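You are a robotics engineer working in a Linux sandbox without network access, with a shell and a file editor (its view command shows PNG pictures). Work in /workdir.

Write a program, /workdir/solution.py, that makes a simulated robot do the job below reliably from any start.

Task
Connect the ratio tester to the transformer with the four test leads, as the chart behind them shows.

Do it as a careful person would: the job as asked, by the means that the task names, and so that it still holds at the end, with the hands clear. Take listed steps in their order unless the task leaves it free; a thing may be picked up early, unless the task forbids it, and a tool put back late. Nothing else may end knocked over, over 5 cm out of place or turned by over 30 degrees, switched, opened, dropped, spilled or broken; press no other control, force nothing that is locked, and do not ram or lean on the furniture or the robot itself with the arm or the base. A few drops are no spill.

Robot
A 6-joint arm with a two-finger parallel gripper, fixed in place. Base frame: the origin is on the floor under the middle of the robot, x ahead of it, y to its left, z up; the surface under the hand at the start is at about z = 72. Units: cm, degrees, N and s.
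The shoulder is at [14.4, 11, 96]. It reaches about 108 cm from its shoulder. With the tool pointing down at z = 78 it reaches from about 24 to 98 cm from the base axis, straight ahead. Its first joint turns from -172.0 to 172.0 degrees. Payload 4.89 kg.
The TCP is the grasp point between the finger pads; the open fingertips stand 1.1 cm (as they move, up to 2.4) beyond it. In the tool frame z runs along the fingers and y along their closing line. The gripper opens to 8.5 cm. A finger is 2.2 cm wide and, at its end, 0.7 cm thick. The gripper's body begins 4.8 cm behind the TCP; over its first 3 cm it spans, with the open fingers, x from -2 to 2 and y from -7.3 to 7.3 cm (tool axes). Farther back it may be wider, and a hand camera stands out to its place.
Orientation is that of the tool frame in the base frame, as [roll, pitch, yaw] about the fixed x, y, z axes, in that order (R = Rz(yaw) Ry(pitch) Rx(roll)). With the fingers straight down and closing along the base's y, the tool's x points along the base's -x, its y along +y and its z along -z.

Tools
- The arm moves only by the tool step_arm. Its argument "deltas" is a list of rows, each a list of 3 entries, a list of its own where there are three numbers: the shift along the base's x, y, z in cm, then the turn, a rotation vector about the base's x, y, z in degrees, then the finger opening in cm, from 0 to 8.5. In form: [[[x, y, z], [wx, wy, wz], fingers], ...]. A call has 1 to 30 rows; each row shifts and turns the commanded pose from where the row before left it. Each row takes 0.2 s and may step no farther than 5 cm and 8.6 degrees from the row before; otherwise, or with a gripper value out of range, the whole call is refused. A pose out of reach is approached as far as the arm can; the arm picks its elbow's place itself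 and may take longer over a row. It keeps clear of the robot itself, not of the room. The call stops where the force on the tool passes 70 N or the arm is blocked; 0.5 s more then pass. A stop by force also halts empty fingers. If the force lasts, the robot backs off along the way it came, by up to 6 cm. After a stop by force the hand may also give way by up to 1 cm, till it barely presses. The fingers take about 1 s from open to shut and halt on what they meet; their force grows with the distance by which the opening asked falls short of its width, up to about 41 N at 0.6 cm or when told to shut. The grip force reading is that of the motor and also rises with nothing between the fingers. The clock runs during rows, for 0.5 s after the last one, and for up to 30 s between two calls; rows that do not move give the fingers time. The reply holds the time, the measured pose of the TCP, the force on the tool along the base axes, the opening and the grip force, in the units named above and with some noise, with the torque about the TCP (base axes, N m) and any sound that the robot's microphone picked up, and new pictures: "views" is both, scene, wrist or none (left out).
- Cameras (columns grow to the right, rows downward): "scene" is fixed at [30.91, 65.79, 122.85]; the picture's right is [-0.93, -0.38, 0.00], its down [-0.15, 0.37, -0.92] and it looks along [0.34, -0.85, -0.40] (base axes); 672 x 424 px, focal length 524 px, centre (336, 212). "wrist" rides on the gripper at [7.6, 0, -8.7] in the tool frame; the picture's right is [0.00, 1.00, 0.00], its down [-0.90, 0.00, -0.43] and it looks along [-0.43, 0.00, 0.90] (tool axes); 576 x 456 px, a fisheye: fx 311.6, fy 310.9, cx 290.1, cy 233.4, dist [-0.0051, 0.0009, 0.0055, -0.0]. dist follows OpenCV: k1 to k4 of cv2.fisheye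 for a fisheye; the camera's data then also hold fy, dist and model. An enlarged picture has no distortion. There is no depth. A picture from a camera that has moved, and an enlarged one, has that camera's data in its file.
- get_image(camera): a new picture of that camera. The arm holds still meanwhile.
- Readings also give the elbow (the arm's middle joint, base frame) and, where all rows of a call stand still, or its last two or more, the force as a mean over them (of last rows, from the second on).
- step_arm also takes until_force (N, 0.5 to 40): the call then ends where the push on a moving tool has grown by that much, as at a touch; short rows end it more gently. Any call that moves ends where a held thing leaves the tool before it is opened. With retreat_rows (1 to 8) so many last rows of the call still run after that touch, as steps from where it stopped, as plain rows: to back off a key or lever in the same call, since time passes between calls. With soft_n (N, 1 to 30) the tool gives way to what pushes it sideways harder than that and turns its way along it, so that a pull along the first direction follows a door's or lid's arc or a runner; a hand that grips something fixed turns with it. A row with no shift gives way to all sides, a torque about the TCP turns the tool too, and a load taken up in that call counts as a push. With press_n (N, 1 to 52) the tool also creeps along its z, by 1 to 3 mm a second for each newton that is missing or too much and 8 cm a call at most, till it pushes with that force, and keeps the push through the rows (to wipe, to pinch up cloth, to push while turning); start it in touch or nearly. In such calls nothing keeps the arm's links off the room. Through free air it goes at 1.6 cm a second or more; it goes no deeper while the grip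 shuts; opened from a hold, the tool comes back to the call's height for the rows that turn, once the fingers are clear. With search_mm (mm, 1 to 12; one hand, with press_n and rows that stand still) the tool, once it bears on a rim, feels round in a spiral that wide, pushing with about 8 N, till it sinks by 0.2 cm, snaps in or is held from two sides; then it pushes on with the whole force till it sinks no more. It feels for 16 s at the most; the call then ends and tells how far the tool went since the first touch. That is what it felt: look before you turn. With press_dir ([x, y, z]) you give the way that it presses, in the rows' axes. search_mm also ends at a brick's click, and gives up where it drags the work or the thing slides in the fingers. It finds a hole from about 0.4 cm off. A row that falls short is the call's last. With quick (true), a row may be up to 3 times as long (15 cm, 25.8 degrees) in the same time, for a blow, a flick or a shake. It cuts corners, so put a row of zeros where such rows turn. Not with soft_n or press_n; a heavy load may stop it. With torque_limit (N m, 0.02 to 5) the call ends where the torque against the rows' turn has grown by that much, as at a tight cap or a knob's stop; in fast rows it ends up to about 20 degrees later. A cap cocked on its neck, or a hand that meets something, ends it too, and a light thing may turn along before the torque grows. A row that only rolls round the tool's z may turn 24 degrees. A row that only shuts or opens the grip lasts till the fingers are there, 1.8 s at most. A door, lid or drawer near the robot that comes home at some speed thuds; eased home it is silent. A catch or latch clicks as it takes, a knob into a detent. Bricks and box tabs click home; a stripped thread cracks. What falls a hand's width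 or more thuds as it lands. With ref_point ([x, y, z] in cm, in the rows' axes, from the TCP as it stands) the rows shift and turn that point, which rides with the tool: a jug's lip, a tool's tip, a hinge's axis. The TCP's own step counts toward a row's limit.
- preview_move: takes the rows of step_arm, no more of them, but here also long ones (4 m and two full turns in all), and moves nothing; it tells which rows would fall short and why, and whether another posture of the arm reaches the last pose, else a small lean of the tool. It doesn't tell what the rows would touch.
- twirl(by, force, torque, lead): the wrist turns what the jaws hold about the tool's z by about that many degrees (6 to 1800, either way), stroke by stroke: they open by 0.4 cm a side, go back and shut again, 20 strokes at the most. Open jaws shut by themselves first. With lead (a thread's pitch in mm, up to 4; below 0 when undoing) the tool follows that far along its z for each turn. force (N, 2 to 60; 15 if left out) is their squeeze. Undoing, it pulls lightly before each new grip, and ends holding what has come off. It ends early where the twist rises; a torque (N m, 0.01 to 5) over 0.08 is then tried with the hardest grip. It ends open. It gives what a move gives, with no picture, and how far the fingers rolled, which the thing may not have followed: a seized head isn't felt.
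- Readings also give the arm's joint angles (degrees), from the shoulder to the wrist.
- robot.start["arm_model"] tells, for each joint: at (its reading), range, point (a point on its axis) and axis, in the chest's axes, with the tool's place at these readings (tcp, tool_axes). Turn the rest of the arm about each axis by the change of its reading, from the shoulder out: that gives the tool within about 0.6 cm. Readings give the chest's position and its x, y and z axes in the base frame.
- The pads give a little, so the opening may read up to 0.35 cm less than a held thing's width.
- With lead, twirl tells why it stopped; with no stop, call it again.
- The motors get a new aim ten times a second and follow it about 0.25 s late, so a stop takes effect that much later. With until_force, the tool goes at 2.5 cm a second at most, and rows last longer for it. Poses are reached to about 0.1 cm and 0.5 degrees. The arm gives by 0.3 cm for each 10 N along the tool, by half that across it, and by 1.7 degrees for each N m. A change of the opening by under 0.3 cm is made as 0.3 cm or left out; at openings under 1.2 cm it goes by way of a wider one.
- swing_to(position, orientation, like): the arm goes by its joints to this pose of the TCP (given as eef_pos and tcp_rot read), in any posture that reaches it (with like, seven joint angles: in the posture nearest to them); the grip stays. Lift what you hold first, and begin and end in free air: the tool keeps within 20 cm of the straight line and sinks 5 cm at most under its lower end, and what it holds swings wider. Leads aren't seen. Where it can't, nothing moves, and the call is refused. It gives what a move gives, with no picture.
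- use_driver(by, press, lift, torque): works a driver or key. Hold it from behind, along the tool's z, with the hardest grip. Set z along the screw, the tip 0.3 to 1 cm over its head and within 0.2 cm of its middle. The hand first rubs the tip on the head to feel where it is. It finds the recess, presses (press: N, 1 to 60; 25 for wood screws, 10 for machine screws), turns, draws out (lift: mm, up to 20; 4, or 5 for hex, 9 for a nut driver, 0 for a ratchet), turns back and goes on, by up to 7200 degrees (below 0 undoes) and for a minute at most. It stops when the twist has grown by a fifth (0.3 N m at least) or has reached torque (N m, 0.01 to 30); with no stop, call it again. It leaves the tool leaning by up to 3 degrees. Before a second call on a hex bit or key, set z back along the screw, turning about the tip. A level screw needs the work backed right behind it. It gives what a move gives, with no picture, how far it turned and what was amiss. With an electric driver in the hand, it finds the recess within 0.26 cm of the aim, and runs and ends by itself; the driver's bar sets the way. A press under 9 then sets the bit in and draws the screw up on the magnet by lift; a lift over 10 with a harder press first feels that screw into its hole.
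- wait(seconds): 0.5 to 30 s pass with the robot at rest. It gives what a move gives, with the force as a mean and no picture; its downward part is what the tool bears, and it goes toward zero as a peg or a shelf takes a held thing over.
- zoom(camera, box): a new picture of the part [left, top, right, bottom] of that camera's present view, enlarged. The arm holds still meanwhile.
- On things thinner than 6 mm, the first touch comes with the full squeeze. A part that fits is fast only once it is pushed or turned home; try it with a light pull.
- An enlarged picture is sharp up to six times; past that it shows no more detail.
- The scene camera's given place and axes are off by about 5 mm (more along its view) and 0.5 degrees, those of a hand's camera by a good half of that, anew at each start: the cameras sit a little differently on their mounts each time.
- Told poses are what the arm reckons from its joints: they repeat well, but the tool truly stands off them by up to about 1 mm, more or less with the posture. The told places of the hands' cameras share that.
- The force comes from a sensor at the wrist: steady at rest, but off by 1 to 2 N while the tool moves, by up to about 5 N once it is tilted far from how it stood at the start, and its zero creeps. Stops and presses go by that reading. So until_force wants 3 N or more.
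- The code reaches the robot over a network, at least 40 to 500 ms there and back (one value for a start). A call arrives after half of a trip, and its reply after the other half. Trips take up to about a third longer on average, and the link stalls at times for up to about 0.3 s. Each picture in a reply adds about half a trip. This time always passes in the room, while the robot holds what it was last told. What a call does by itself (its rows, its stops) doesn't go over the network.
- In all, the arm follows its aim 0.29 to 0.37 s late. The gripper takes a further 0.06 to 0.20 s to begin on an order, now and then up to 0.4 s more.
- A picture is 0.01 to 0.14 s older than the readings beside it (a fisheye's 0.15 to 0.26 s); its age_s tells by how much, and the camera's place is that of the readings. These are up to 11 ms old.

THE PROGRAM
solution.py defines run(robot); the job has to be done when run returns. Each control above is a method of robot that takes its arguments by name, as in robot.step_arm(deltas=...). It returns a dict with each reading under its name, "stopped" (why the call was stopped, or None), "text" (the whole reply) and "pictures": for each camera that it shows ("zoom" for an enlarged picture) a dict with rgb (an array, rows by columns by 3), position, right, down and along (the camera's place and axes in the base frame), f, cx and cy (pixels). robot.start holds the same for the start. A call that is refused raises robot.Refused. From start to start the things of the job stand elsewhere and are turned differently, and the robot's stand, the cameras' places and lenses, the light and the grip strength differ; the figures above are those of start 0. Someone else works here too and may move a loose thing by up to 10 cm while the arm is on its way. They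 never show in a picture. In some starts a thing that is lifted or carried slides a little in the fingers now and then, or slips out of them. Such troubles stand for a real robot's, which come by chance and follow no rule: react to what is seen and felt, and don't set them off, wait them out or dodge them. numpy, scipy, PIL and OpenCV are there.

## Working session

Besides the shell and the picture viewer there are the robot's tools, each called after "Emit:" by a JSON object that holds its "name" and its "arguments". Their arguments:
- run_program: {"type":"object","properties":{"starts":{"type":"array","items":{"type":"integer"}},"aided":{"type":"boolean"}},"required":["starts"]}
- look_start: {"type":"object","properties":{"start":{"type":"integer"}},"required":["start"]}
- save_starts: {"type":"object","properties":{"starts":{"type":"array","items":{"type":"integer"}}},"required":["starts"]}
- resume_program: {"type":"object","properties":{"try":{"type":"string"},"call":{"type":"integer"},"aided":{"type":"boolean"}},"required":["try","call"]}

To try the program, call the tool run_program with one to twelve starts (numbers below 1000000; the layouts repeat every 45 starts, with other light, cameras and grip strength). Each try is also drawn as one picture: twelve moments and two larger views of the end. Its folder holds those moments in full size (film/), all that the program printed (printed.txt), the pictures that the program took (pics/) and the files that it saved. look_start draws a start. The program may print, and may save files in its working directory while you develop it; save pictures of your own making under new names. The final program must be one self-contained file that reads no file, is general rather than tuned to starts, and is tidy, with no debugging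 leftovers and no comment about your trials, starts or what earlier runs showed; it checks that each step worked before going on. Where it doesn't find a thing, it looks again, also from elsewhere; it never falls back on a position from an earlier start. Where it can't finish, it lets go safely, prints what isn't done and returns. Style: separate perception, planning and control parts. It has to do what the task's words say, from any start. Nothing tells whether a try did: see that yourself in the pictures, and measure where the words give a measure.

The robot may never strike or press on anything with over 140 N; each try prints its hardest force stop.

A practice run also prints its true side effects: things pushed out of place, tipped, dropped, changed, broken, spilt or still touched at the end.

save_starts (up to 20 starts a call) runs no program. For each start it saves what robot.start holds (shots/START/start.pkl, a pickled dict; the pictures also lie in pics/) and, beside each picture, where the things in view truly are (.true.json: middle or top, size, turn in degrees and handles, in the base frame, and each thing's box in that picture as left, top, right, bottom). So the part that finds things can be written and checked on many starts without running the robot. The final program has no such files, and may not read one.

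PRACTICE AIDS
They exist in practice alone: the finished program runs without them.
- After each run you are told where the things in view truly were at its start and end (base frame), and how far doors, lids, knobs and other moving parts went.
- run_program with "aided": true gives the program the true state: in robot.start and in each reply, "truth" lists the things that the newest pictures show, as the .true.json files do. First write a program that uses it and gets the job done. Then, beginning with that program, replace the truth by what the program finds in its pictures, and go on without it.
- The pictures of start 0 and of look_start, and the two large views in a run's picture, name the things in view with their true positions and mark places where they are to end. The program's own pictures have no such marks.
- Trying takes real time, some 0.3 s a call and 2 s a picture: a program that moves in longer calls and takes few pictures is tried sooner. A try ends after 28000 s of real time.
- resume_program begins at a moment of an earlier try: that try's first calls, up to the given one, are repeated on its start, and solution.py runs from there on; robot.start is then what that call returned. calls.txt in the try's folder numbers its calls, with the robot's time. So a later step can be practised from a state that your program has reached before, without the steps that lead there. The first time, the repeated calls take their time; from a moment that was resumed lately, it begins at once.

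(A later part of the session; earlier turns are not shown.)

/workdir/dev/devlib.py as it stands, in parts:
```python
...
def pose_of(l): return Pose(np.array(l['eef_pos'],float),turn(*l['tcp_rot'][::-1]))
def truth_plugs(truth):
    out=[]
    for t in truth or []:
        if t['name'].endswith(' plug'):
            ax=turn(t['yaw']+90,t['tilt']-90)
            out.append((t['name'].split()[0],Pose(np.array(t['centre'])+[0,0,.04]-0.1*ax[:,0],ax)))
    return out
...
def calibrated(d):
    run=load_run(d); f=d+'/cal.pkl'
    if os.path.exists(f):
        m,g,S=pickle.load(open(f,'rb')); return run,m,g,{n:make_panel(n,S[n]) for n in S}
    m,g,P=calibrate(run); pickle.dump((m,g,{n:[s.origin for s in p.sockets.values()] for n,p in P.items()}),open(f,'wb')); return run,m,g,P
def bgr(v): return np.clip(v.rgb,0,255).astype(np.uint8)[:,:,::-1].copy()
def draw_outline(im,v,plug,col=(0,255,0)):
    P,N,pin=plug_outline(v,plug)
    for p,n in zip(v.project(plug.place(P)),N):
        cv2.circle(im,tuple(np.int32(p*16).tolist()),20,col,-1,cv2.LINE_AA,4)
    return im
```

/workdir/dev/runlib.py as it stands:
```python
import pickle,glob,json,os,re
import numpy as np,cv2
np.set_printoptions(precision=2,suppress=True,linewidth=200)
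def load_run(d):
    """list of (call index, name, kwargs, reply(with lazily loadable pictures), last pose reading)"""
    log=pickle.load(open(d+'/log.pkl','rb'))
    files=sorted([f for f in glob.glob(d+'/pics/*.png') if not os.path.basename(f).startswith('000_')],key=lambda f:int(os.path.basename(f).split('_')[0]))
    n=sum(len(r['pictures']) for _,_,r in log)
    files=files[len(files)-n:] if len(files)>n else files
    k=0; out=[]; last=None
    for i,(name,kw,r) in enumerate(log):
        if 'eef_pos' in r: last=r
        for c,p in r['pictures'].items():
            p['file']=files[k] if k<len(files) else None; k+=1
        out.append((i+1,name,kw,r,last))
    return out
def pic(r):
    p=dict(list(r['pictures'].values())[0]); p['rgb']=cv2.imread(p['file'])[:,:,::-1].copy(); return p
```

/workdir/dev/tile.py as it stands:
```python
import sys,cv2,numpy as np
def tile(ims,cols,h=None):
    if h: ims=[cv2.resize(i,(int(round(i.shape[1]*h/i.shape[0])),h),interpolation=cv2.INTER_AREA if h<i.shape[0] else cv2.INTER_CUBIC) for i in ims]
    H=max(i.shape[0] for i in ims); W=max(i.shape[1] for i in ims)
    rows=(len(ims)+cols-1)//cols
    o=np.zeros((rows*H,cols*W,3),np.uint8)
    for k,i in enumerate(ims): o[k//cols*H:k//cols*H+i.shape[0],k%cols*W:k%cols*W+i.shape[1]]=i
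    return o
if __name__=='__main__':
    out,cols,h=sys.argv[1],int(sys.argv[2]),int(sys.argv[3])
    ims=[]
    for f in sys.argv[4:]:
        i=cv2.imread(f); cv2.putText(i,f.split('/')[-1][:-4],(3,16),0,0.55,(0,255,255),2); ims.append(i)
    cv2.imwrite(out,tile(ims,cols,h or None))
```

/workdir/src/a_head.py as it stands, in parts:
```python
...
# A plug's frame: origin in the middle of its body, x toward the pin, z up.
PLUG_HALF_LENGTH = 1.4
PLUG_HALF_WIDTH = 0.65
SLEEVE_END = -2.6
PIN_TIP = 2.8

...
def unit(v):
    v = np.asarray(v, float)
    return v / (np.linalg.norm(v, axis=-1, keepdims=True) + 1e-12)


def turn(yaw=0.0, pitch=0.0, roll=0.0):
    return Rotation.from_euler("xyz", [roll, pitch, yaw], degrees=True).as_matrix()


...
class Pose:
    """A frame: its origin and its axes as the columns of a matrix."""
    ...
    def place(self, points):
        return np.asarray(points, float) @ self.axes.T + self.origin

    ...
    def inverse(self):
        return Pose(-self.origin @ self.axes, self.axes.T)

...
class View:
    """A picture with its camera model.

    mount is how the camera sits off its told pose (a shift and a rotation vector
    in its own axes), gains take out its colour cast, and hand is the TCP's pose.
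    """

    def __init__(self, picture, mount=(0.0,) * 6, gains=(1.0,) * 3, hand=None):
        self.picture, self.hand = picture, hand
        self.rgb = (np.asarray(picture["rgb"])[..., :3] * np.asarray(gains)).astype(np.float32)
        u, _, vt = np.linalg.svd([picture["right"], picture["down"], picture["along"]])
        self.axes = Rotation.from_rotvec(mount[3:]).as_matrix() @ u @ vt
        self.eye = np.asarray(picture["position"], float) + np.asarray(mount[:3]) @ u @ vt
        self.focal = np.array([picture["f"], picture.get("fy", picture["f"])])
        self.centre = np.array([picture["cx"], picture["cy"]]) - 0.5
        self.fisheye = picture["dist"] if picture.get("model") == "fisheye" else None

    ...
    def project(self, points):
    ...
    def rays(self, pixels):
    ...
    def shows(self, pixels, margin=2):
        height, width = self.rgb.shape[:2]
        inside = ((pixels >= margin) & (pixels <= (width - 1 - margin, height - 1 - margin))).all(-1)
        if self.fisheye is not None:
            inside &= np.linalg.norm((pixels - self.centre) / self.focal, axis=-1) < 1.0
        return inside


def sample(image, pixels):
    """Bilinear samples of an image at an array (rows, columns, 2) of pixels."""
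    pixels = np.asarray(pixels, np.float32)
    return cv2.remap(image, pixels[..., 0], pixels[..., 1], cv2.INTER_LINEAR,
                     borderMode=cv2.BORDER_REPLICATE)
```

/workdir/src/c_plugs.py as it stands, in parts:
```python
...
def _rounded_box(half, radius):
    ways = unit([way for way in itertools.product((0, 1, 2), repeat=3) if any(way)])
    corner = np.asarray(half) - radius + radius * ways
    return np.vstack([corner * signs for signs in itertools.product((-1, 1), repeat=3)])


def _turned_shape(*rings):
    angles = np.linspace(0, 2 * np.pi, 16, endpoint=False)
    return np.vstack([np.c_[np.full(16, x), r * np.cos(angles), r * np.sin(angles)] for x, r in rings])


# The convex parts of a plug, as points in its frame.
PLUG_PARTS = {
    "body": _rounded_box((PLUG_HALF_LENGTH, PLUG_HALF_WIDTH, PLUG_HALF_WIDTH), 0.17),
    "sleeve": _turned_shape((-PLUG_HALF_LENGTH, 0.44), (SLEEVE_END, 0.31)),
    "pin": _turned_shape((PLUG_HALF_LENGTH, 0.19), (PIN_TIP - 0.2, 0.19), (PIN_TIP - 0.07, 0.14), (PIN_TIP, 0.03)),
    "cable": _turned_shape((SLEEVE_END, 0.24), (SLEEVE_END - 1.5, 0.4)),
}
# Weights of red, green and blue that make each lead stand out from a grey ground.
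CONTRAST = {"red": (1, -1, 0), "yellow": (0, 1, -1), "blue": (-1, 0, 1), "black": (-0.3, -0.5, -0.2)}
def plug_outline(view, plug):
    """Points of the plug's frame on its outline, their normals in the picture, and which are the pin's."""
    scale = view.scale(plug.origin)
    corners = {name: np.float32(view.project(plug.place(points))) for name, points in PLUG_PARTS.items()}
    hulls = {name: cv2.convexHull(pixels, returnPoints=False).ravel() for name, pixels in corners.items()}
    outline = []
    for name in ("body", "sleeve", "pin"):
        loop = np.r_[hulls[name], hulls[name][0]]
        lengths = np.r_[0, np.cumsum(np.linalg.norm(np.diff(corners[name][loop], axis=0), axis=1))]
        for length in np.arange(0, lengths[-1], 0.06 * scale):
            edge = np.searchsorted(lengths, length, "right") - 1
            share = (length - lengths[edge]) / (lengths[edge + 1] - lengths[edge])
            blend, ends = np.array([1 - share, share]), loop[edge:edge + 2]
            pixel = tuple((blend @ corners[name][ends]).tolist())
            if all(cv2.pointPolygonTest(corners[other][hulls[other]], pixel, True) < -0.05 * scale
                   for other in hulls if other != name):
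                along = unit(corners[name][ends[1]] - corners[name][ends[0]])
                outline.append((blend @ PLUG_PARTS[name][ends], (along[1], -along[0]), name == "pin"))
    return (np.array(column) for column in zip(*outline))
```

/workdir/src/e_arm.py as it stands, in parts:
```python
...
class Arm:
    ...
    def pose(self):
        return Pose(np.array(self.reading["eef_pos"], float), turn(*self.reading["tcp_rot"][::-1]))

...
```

View /workdir/dev/out/a.png

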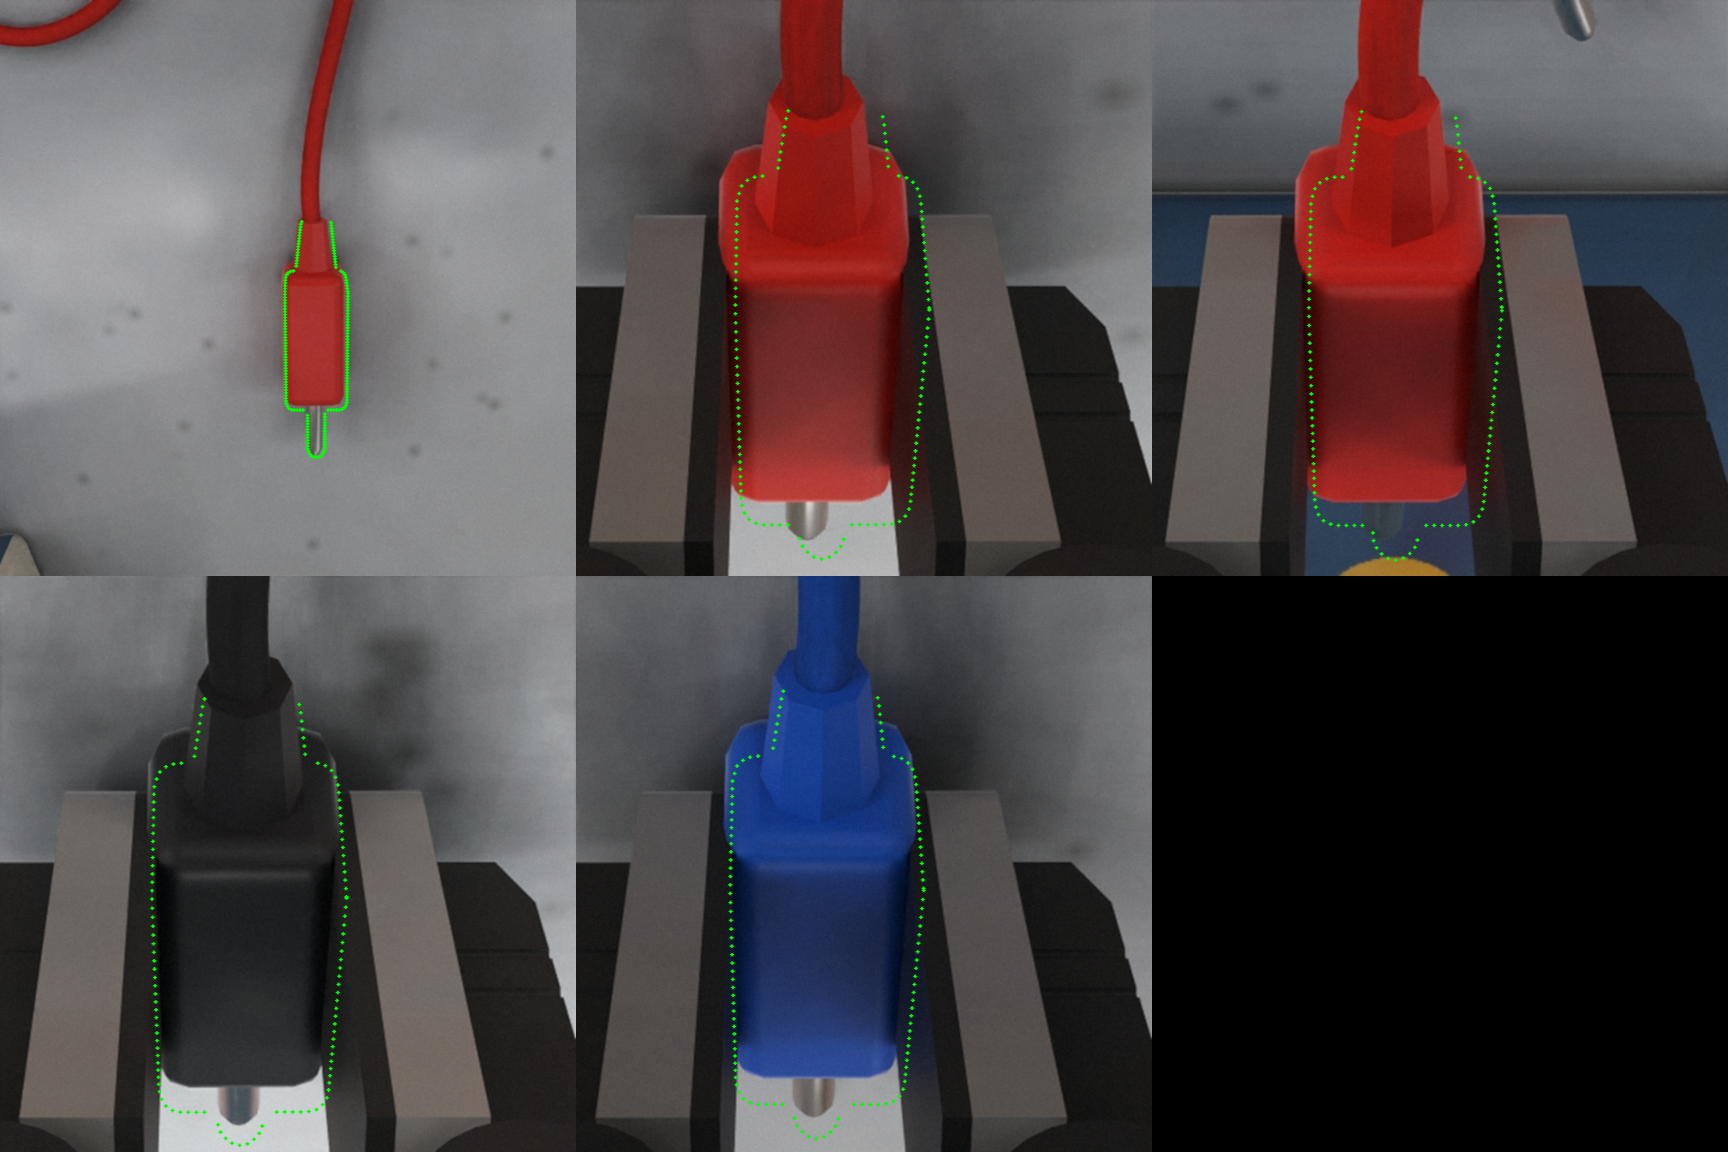

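```bash
cd /workdir && cat >> src/c_plugs.py <<'E'


def _moved(pose, change):
    return pose @ Pose(change[:3], turn(*change[3:]))


def _clear_of_fingers(view, pixels, opening):
    clear = view.shows(pixels)
    for side in (-1, 1):
        corners = list(itertools.product((-1.2, 1.2), (side * opening / 2, side * (opening / 2 + 1.0)), (-3.0, 2.5)))
        hull = cv2.convexHull(np.float32(view.project(view.hand.place(corners))))
        clear &= [cv2.pointPolygonTest(hull, tuple(pixel), False) < 0 for pixel in pixels.tolist()]
    return clear


def fit_plug(view, colour, guess, slack, reaches=(0.3, 0.15, 0.08, 0.05)):
    """Fits the plug's outline to the edges in a picture: (pose, share of the outline that was found).

    slack is how far the pose may differ from guess: along its x, y, z and in yaw, pitch, roll.
    """
    scale = view.scale(guess.origin)
    blurred = cv2.GaussianBlur(view.rgb, (0, 0), max(0.7, 0.012 * scale))
    change, found = np.zeros(6), 0.0
    for reach in reaches:
        plug = _moved(guess, change)
        points, normals, on_pin = plug_outline(view, plug)
        pixels = view.project(plug.place(points))
        usable = _clear_of_fingers(view, pixels + 0.15 * scale * normals, view.opening)
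        if usable.sum() < 12:
            return guess, 0.0
        points, normals, on_pin, pixels = points[usable], normals[usable], on_pin[usable], pixels[usable]
        offsets = np.linspace(-1, 1, 41) * max(reach * scale, 2.0)
        slopes = np.gradient(sample(blurred, pixels[:, None] + offsets[:, None] * normals[:, None]), offsets, axis=1)
        strength = np.where(on_pin[:, None], np.linalg.norm(slopes, axis=2), -slopes @ CONTRAST[colour])
        best = (strength * (1 - 0.5 * np.linspace(-1, 1, 41) ** 2)).argmax(1)
        strength = strength[np.arange(len(best)), best]
        weights = np.clip(strength / max(0.5 * np.percentile(strength[~on_pin], 75), 2.0), 0, 1)
        edges = pixels + offsets[best, None] * normals

        def misses(x):
            return ((view.project(_moved(guess, x * slack).place(points)) - edges) * normals).sum(1) / scale

        def residuals(x):
            miss = misses(x) / (0.25 * reach)
            return np.r_[0.25 * reach / 0.03 * weights * np.sign(miss) * np.sqrt(np.log1p(miss ** 2)), x]

        solution = least_squares(residuals, change / slack, max_nfev=12).x
        change = solution * slack
        found = np.mean(((np.abs(misses(solution)) < 0.03 + 0.7 / scale) & (weights > 0.5))[~on_pin])
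    return _moved(guess, change), float(found)
E
python - <<'E'
s=open('/workdir/src/a_head.py').read()
s=s.replace('''gains take out its colour cast, and hand is the TCP's pose.''','''gains take out its colour cast; hand and opening are the
    TCP's pose and the fingers' opening at the time.''')
s=s.replace('''hand=None):
        self.picture, self.hand = picture, hand''','''hand=None, opening=8.5):
        self.picture, self.hand, self.opening = picture, hand, opening''')
open('/workdir/src/a_head.py','w').write(s)
E
cat > dev/t2.py <<'E'
from devlib import *
import time
def rel(a,b):
    d=a.inverse()@b; return np.r_[d.origin,Rotation.from_matrix(d.axes).as_euler('xyz',degrees=True)[::-1]]
ims=[]
for d in sys.argv[1:]:
  run,m,g,P=calibrated(d)
  for i,n,k,r,l in run:
    if n=='zoom':
        v=View(pic(r),m,g,pose_of(l),l['width'])
        ax=v.rays(np.array([288.,288]))
        c,t=min(truth_plugs(r['truth']),key=lambda p:np.linalg.norm(np.cross(p[1].origin-v.eye,ax)))
        held=l['width']<2.7
        t0=time.time()
        f,q=fit_plug(v,c,t,np.array([.5,.3,.5,2,10,.5]) if held else np.array([.5,.5,.03,10,1,1]))
        print(i,c,'w%.1f'%l['width'],rel(t,f),'%.2f'%q,(v.hand.inverse()@f).origin if held else '','%.1fs'%(time.time()-t0))
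        if i<115: ims.append(draw_outline(bgr(v),v,f))
cv2.imwrite('dev/out/a.png',tile(ims[:12],4,480))
E
python dev/t2.py runs/012_start0
```

```text
34 red w8.5 [-0.12 -0.06 -0.01  0.35  0.45  0.06] 1.00  0.1s
38 red w2.8 [-0.11 -0.05 -0.03  0.41  0.1   0.05] 0.96  0.0s
43 red w1.3 [ 0.15 -0.11 -0.32 -0.16 -1.35  0.02] 0.93 [-0.21 -0.05  2.58] 0.0s
47 red w1.3 [ 0.37 -0.09 -0.52 -0.41 -6.27 -0.01] 0.82 [-0.37 -0.04  2.83] 0.0s
61 red w2.6 [-0.1  -0.05 -0.14 -0.18  1.05  0.05] 0.82 [ 0.01 -0.06  2.34] 0.0s
69 black w8.5 [-0.11 -0.04 -0.02 -0.41 -0.23 -0.38] 0.98  0.0s
73 black w2.9 [-0.14 -0.02 -0.03 -0.46  0.02 -0.29] 0.78  0.0s
78 black w1.3 [ 0.21 -0.02 -0.36  0.23 -1.08 -0.  ] 0.47 [-0.28 -0.02  2.51] 0.0s
82 black w1.3 [ 0.35  0.01 -0.49  0.01 -4.7  -0.02] 0.86 [-0.33 -0.01  2.73] 0.0s
96 black w2.5 [ 0.01 -0.05 -0.22 -0.06  0.07 -0.05] 0.97 [-0.05 -0.08  2.29] 0.0s
104 blue w8.5 [-0.14  0.02 -0.01  0.51 -0.24  0.14] 0.99  0.0s
108 blue w2.8 [-0.18  0.   -0.03  0.5   0.11  0.1 ] 0.98  0.0s
113 blue w1.3 [ 0.07 -0.03 -0.3   0.2  -1.33  0.01] 0.93 [-0.17 -0.04  2.49] 0.0s
117 blue w1.3 [ 0.37  0.04 -0.57 -0.21 -6.81  0.  ] 0.83 [-0.32 -0.03  2.84] 0.0s
131 blue w2.6 [-0.07 -0.05 -0.2   0.07  0.2   0.03] 0.95 [-0.05 -0.04  2.37] 0.0s
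139 yellow w8.5 [-0.14  0.01 -0.01 -0.38 -0.15  0.05] 0.99  0.0s
143 yellow w2.8 [-0.15 -0.   -0.02 -0.31  0.08  0.27] 0.96  0.0s
148 yellow w1.3 [ 0.07 -0.05 -0.29 -0.16 -1.06  0.02] 0.90 [-0.11 -0.04  2.44] 0.0s
152 yellow w1.3 [ 0.22 -0.01 -0.4  -0.72 -5.49  0.05] 0.84 [-0.29 -0.05  2.71] 0.0s
165 yellow w2.6 [-0.09 -0.04 -0.16  0.2   0.03  0.06] 0.97 [-0.06 -0.03  2.23] 0.0s
173 black w8.5 [-0.1   0.02 -0.02 -0.43 -0.15 -0.12] 0.97  0.0s
177 black w2.9 [-0.14  0.03 -0.03 -0.66 -0.01 -0.11] 0.73  0.0s
182 black w1.3 [ 0.27 -0.01 -0.4  -0.31 -1.22  0.02] 0.47 [-0.3  -0.05  2.63] 0.0s
186 black w1.3 [ 0.36 -0.   -0.53 -0.28 -5.73  0.01] 0.84 [-0.38 -0.04  2.85] 0.0s
200 black w2.6 [ 0.06 -0.05 -0.26 -0.03  0.11  0.01] 0.96 [-0.2  -0.07  2.49] 0.0s
208 yellow w8.5 [-0.17 -0.01 -0.01  0.58 -0.07  0.04] 1.00  0.0s
212 yellow w2.9 [-0.2  -0.02 -0.03  0.5   0.14  0.09] 0.97  0.0s
217 yellow w1.3 [ 0.05  0.02 -0.28  0.23 -1.04  0.02] 0.93 [-0.08 -0.02  2.42] 0.0s
221 yellow w1.3 [ 0.3   0.02 -0.54 -0.07 -6.79  0.03] 0.85 [-0.29 -0.03  2.77] 0.0s
234 yellow w2.5 [-0.09 -0.05 -0.16  0.04  0.38  0.07] 0.76 [ 0.01 -0.05  2.29] 0.0s
242 blue w8.5 [-0.13  0.02 -0.01 -0.41 -0.19  0.18] 0.99  0.0s
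246 blue w2.9 [-0.17  0.02 -0.03 -0.4   0.04  0.17] 0.97  0.0s
251 blue w1.3 [ 0.09 -0.06 -0.31 -0.08 -1.1   0.01] 0.97 [-0.21 -0.03  2.48] 0.0s
255 blue w1.3 [ 0.23 -0.02 -0.41 -0.6  -4.37  0.04] 0.86 [-0.3  -0.03  2.67] 0.0s
269 blue w2.6 [-0.09 -0.07 -0.17 -0.02  0.26 -0.  ] 0.98 [-0.01 -0.09  2.31] 0.0s
277 red w8.5 [-0.19 -0.07 -0.01 -0.14  0.09  0.04] 0.91  0.0s
281 red w2.9 [-0.19  0.01 -0.02  0.13  0.28 -0.51] 0.98  0.0s
286 red w1.3 [ 0.05 -0.01 -0.23 -0.36 -0.16  0.04] 0.75 [ 0.03 -0.07  2.31] 0.0s
290 red w1.3 [ 0.2  -0.02 -0.38 -0.59 -5.33  0.03] 0.81 [-0.08 -0.03  2.54] 0.0s
305 red w2.6 [-0.08 -0.02 -0.11  0.18  1.    0.07] 0.92 [ 0.19 -0.05  2.16] 0.0s
```

View /workdir/dev/out/a.png

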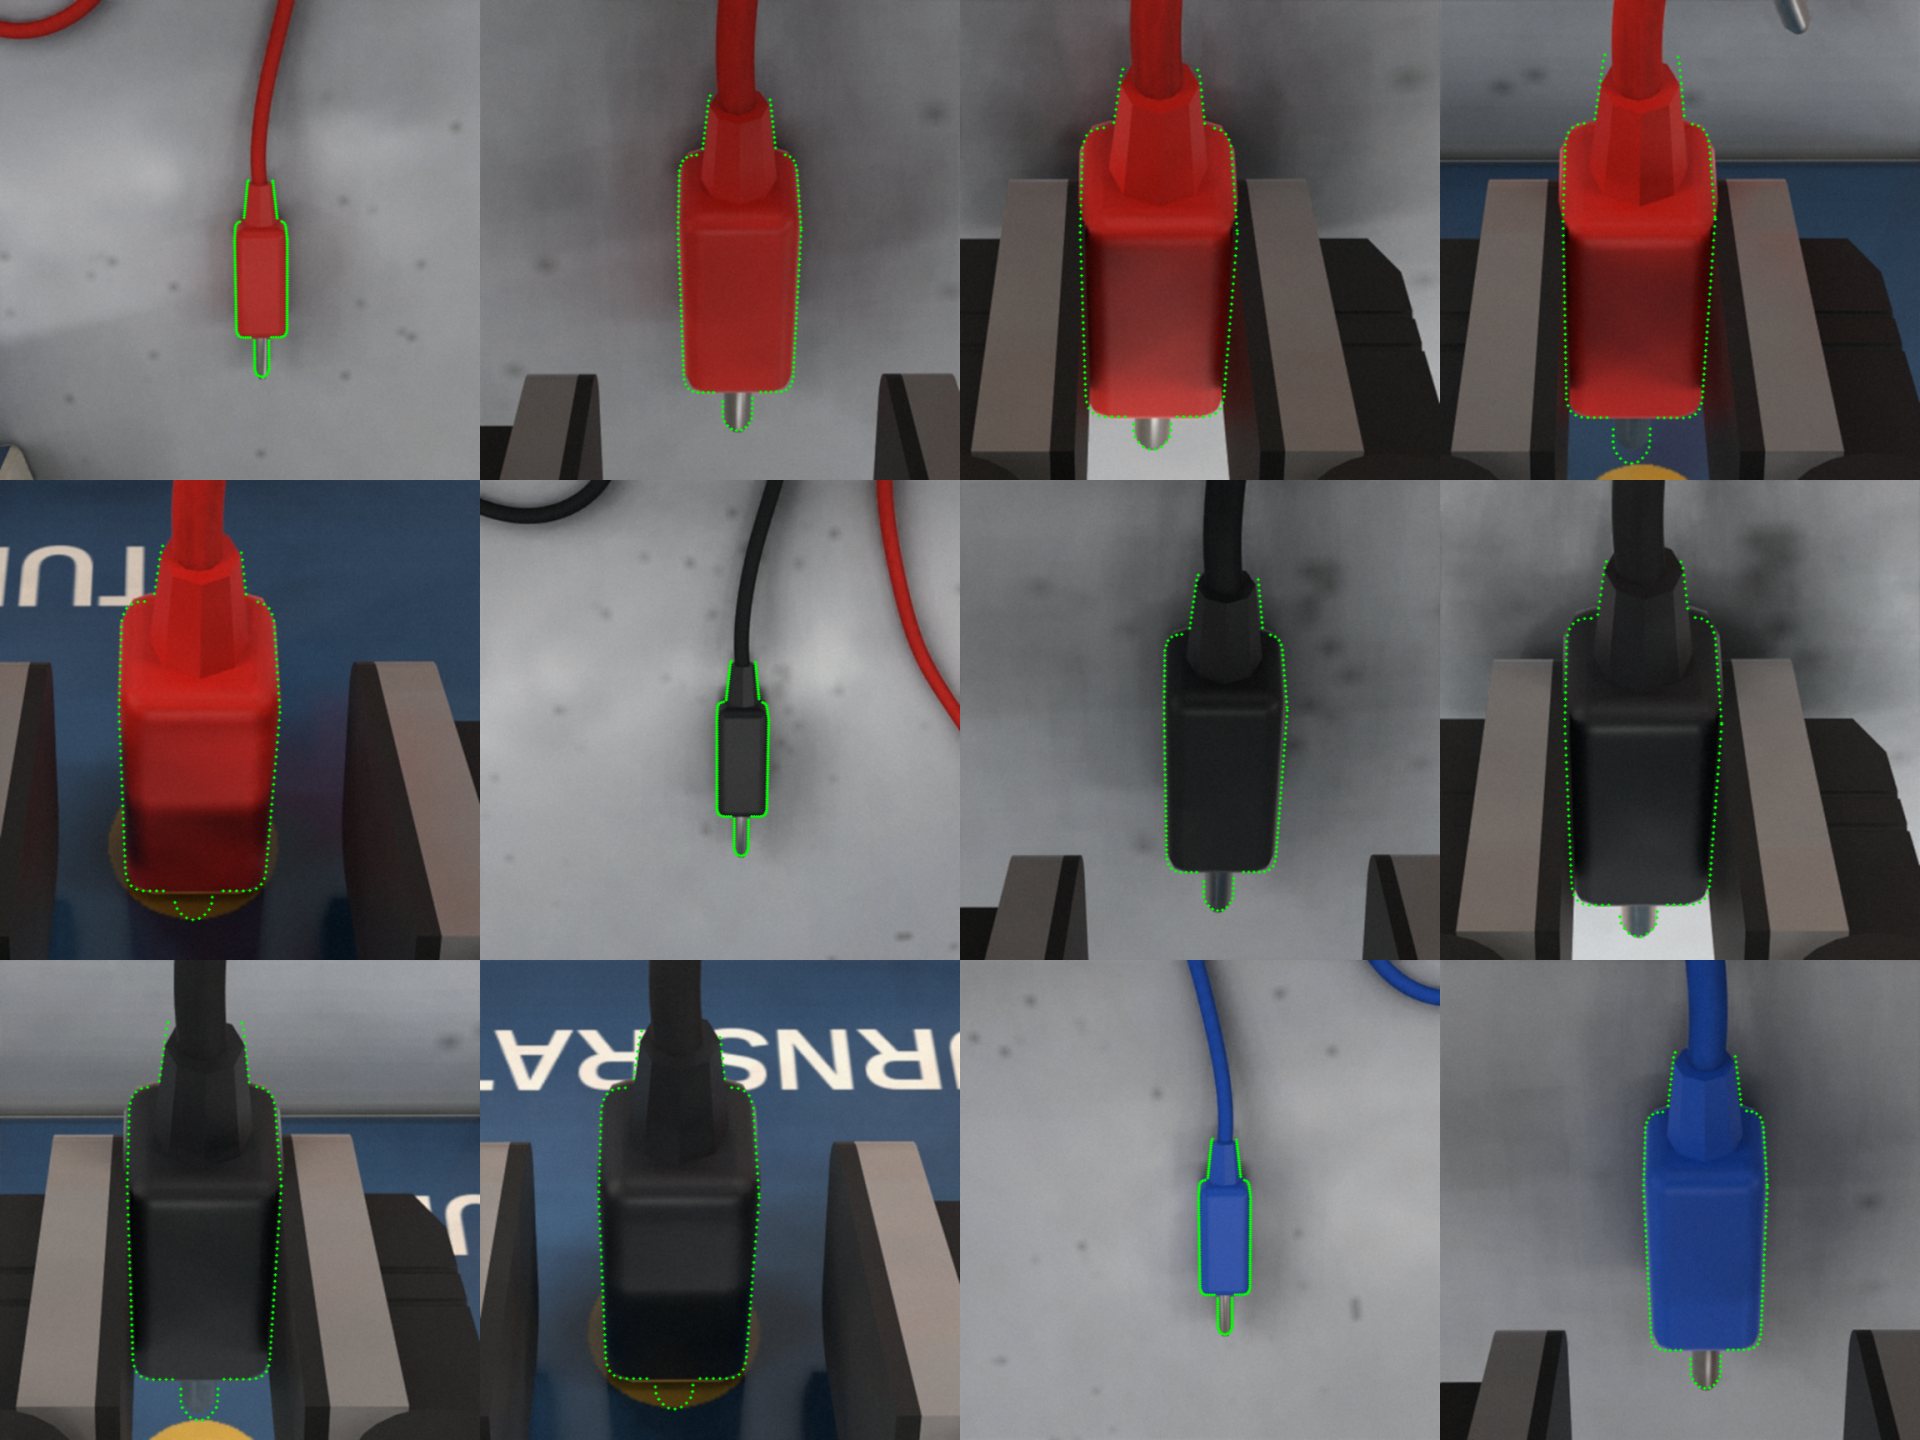

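```bash
cd /workdir && cat > dev/t3.py <<'E'
from devlib import *
run,m,g,P=calibrated('runs/012_start0'); ims=[]
for i,n,k,r,l in run:
    if n=='zoom' and i in (143,148,165):
        v=View(pic(r),m,g,pose_of(l),l['width'])
        ims.append(cv2.resize(bgr(v)[20:576,110:400],None,fx=2,fy=2,interpolation=cv2.INTER_CUBIC))
cv2.imwrite('dev/out/a.png',tile(ims,3))
E
python dev/t3.py
```

```text
(no output)
```

View /workdir/dev/out/a.png

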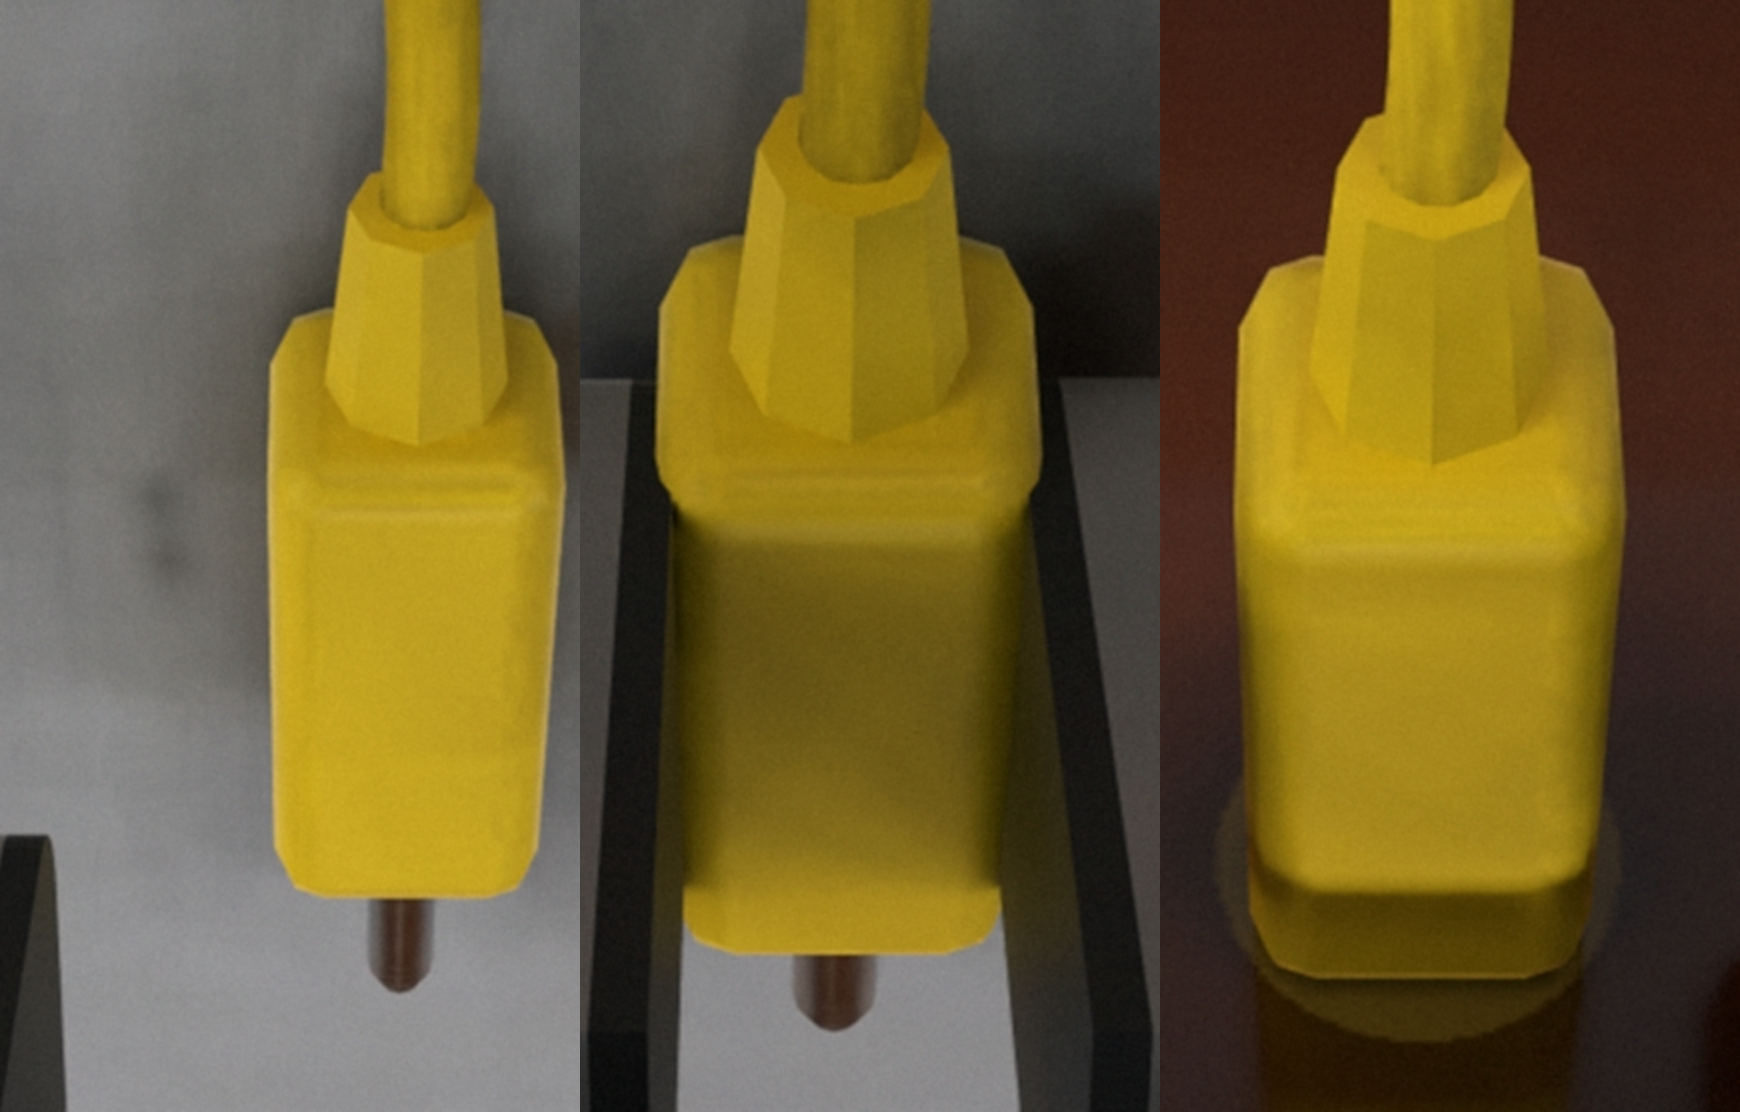

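```bash
cd /workdir && cat > dev/t_shape.py <<'E'
from devlib import *
import devlib
from scipy.sparse import lil_matrix
def parts(s):
    L,W,rho,r0,r1,se,pr,tip,tl,tr=s
    ways=unit([w for w in itertools.product((0,1),repeat=3) if any(w)])
    c=np.array([L,W,W])-rho+rho*ways
    body=np.vstack([c*sg for sg in itertools.product((-1,1),repeat=3)])
    def ts(n,*rings):
        a=np.linspace(0,2*np.pi,n,endpoint=False); return np.vstack([np.c_[np.full(n,x),r*np.cos(a),r*np.sin(a)] for x,r in rings])
    return {'body':body,'sleeve':ts(8,(-L,r0),(se,r1)),'pin':ts(8,(L,pr),(tip-tl,pr),(tip,tr)),'cable':ts(8,(se,0.22),(se-1.5,0.35))}
def sd(poly,pts):
    h=cv2.convexHull(np.float32(poly),returnPoints=False).ravel(); a=poly[h]; b=np.roll(a,-1,0); n=unit(b-a); n=np.c_[n[:,1],-n[:,0]]
    return ((pts[:,None]-a[None])*n[None]).sum(2).max(1)
s=np.array([1.4,.65,.22,.46,.33,-2.5,.17,2.85,.2,.08])
data=[]
for ri,d in enumerate(['runs/012_start0','runs/012_start1','runs/012_start31']):
  run,m,g,P=calibrated(d); socks=[q for p in P.values() for q in p.sockets.values()]
  for i,n,k,r,l in run:
    if n=='zoom':
        v=View(pic(r),m,g,pose_of(l),l['width']); ax=v.rays(np.array([288.,288]))
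        c,t=min(truth_plugs(r['truth']),key=lambda p:np.linalg.norm(np.cross(p[1].origin-v.eye,ax)))
        if t.origin[2]<72.8 and abs(t.axes[2,0])<0.01 and abs(t.yaw)<60 and c!='black' and l['width']<3.5:
            t.origin[2]=72.65; data.append([ri,i,c,v,t,t])
print(len(data))
off=np.zeros(3)
for it in range(3):
    devlib.PLUG_PARTS.update(parts(s)); E=[]
    for D in data:
        ri,i,c,v,t,f=D
        f,q=fit_plug(v,c,f,np.array([.5,.5,.1,10,.3,1])); D[5]=f
        if q<0.8: continue
        Pn,N,pin=plug_outline(v,f); px=v.project(f.place(Pn)); sc=v.scale(f.origin)
        ok=devlib._clear_of_fingers(v,px+0.15*sc*N,v.opening); Pn,N,pin,px=Pn[ok],N[ok],pin[ok],px[ok]
        o=np.linspace(-1,1,41)*0.08*sc; sl=np.gradient(sample(cv2.GaussianBlur(v.rgb,(0,0),0.012*sc),px[:,None]+o[:,None]*N[:,None]),o,axis=1)
        st=np.where(pin[:,None],np.linalg.norm(sl,axis=2),-sl@CONTRAST[c]); e=px+o[st.argmax(1),None]*N
        part=np.where(pin,2,np.where((Pn[:,0]<-s[0]-1e-3),1,0)); E.append((ri,v,t,f,e,part,sc))
    def pose(t,x,dz): return Pose(t.origin+[x[0],x[1],dz],turn(t.yaw+x[2],0,x[3]))
    def res(x):
        pa=parts(x[:10]); out=[]
        for j,(ri,v,t,f,e,part,sc) in enumerate(E):
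            p=pose(t,x[13+4*j:17+4*j],x[10+ri]); r=np.zeros(len(e))
            for kk,nm in enumerate(['body','sleeve','pin']):
                if (part==kk).any(): r[part==kk]=sd(v.project(p.place(pa[nm])),e[part==kk])/sc
            out.append(r/0.02)
        return np.r_[np.concatenate(out),x[10:13]/0.02,x[16::4]/1.0,(x[1]-.65)/0.002]
    x0=np.r_[s,off,np.concatenate([np.r_[(f.origin-t.origin)[:2],f.yaw-t.yaw,0] for ri,v,t,f,*_ in E])]
    n=len(res(x0)); S=lil_matrix((n,len(x0))); S[:,:13]=1; a=0
    for j,e in enumerate(E): S[a:a+len(e[4]),13+4*j:17+4*j]=1; a+=len(e[4])
    for j in range(len(E)): S[a+3+j,16+4*j]=1
    r=least_squares(res,x0,jac_sparsity=S,loss='cauchy',x_scale='jac',max_nfev=40); s=r.x[:10]; off=r.x[10:13]
    print(len(E),np.round(s,3).tolist(),off,np.median(np.abs(r.fun))*0.02)
for ri in range(3):
    print(ri,np.mean([t.axes.T@np.r_[r.x[13+4*j:15+4*j],0] for j,(q,v,t,*_) in enumerate(E) if q==ri],0))
E
time python dev/t_shape.py
```

```text
32
20 [1.487, 0.651, 0.239, 0.412, 0.305, -2.518, 0.167, 2.89, 0.14, 0.087] [-0.08 -0.06  0.  ] 0.002735012395132875
32 [1.496, 0.651, 0.243, 0.408, 0.306, -2.508, 0.166, 2.897, 0.136, 0.084] [-0.08 -0.07  0.03] 0.0024915180343695682
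32 [1.497, 0.651, 0.244, 0.407, 0.306, -2.506, 0.166, 2.899, 0.139, 0.083] [-0.08 -0.07  0.03] 0.002652370252549122
0 [-0.14 -0.03  0.  ]
1 [-0.1   0.02  0.  ]
2 [-0.09  0.05  0.  ]
real	0m20.469s
user	0m20.366s
sys	0m0.244s
```

```bash
cd /workdir && python - <<'E'
s=open('src/a_head.py').read()
s=s.replace('PLUG_HALF_LENGTH = 1.4','PLUG_HALF_LENGTH = 1.5').replace('SLEEVE_END = -2.6','SLEEVE_END = -2.5').replace('PIN_TIP = 2.8','PIN_TIP = 2.9')
open('src/a_head.py','w').write(s)
s=open('src/c_plugs.py').read()
s=s.replace('itertools.product((0, 1, 2), repeat=3)','itertools.product((0, 1), repeat=3)')
s=s.replace('2 * np.pi, 16,','2 * np.pi, 8,').replace('np.full(16, x)','np.full(8, x)')
a=s.index('PLUG_PARTS = {'); b=s.index('# Weights of red')
s=s[:a]+'''PLUG_PARTS = {
    "body": _rounded_box((PLUG_HALF_LENGTH, PLUG_HALF_WIDTH, PLUG_HALF_WIDTH), 0.245),
    "sleeve": _turned_shape((-PLUG_HALF_LENGTH, 0.41), (SLEEVE_END, 0.305)),
    "pin": _turned_shape((PLUG_HALF_LENGTH, 0.166), (PIN_TIP - 0.14, 0.166), (PIN_TIP, 0.083)),
    "cable": _turned_shape((SLEEVE_END, 0.19), (SLEEVE_END - 1.5, 0.25)),
}
'''+s[b:]
s=s.replace('< -0.05 * scale','< -0.03 * scale').replace('0.06 * scale):','0.04 * scale):')
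s=s.replace('def fit_plug(view, colour, guess, slack, reaches=(0.3, 0.15, 0.08, 0.05)):','def fit_plug(view, colour, guess, slack, reaches=(0.3, 0.15, 0.08, 0.05), pin=1.0):')
s=s.replace("        edges = pixels +","        weights[on_pin] *= pin\n        edges = pixels +")
open('src/c_plugs.py','w').write(s)
s=open('dev/devlib.py').read().replace('+[0,0,.04]-0.1*ax','+[0,0,.0]-0.2*ax'); open('dev/devlib.py','w').write(s)
E
cat > dev/t2.py <<'E'
from devlib import *
def rel(a,b):
    d=a.inverse()@b; return np.r_[d.origin,Rotation.from_matrix(d.axes).as_euler('xyz',degrees=True)[::-1]]
rng=np.random.default_rng(0)
R={}
for d in sys.argv[1:]:
  run,m,g,P=calibrated(d)
  for i,n,k,r,l in run:
    if n=='zoom' and 1.1<l['width']<1.5:
        v=View(pic(r),m,g,pose_of(l),l['width'])
        c,t=min(truth_plugs(r['truth']),key=lambda p:np.linalg.norm(p[1].origin-v.hand.origin))
        if abs(t.yaw)>60: continue
        for pin in (0,1):
          for j in range(3):
            gs=t@Pose(rng.normal(size=3)*[.08,.03,.08],turn(0,rng.normal()*4))
            f,q=fit_plug(v,c,gs,np.array([.5,.3,.5,2,10,.5]),pin=pin)
            R.setdefault((d[-2:],'bench' if t.origin[2]<74 else 'front',c=='black',pin),[]).append(np.r_[rel(t,f)[[0,1,2,3,4]],q])
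for k in sorted(R): print(k,np.mean(R[k],0),np.std(R[k],0))
E
python dev/t2.py runs/012_start{0,1,31}
```

```text
('31', 'bench', False, 0) [0.01 0.05 0.   0.09 0.1  1.  ] [0.02 0.02 0.01 0.12 0.61 0.  ]
('31', 'bench', False, 1) [-0.01  0.05  0.02  0.08  0.27  1.  ] [0.02 0.02 0.02 0.08 0.67 0.  ]
('31', 'bench', True, 0) [ 0.1   0.05 -0.04 -0.08  0.07  0.53] [0.02 0.01 0.02 0.21 0.82 0.02]
('31', 'bench', True, 1) [ 0.03  0.05  0.01 -0.1   0.59  0.52] [0.02 0.01 0.02 0.23 0.93 0.02]
('31', 'front', False, 0) [ 0.06  0.07  0.03 -0.05  1.37  0.93] [0.13 0.03 0.06 0.15 4.44 0.17]
('31', 'front', False, 1) [ 0.06  0.08  0.01 -0.05  1.8   0.94] [0.11 0.03 0.11 0.2  4.01 0.16]
('31', 'front', True, 0) [ 0.14  0.12 -0.05 -0.07  0.21  0.87] [0.04 0.02 0.05 0.13 1.72 0.12]
('31', 'front', True, 1) [ 0.11  0.12 -0.04 -0.03  0.73  0.94] [0.01 0.02 0.02 0.2  1.28 0.04]
('t0', 'bench', False, 0) [-0.03 -0.04 -0.12  0.09 -0.05  0.97] [0.02 0.04 0.01 0.16 0.13 0.06]
('t0', 'bench', False, 1) [-0.04 -0.05 -0.11  0.04  0.06  0.97] [0.03 0.04 0.01 0.17 0.17 0.06]
('t0', 'bench', True, 0) [ 0.08 -0.01 -0.2   0.06 -0.76  0.56] [0.02 0.01 0.02 0.25 0.35 0.02]
('t0', 'bench', True, 1) [ 0.01 -0.02 -0.14  0.02 -0.19  0.57] [0.03 0.01 0.02 0.27 0.07 0.03]
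('t0', 'front', False, 0) [-0.07 -0.02 -0.09  0.17 -0.14  1.  ] [0.03 0.04 0.03 0.23 0.17 0.01]
('t0', 'front', False, 1) [-0.06 -0.02 -0.09  0.13 -0.15  1.  ] [0.03 0.04 0.03 0.17 0.4  0.01]
('t0', 'front', True, 0) [ 0.02 -0.01 -0.14  0.   -0.46  0.95] [0.06 0.01 0.05 0.02 0.35 0.11]
('t0', 'front', True, 1) [ 0.07 -0.   -0.19  0.03 -0.66  0.99] [0.03 0.   0.01 0.08 0.2  0.01]
('t1', 'bench', False, 0) [ 0.01  0.03 -0.11 -0.06 -0.13  0.98] [0.02 0.02 0.01 0.21 0.22 0.03]
('t1', 'bench', False, 1) [ 0.    0.03 -0.11 -0.08 -0.07  0.99] [0.03 0.02 0.01 0.18 0.23 0.02]
('t1', 'bench', True, 0) [ 0.08  0.01 -0.17  0.11  1.19  0.59] [0.01 0.01 0.05 0.14 1.99 0.01]
('t1', 'bench', True, 1) [ 0.02  0.01 -0.13  0.12  1.67  0.58] [0.01 0.01 0.05 0.19 2.   0.02]
('t1', 'front', False, 0) [ 0.02  0.02 -0.07  0.11  0.36  0.91] [0.04 0.04 0.03 0.37 0.91 0.17]
('t1', 'front', False, 1) [ 0.03  0.02 -0.07  0.22  0.33  0.89] [0.05 0.04 0.04 0.55 0.89 0.21]
('t1', 'front', True, 0) [ 0.04 -0.01 -0.14 -0.    2.83  1.  ] [0.02 0.01 0.01 0.04 3.15 0.  ]
('t1', 'front', True, 1) [ 0.04 -0.01 -0.13  0.02  2.89  1.  ] [0.02 0.01 0.01 0.06 3.15 0.  ]
```

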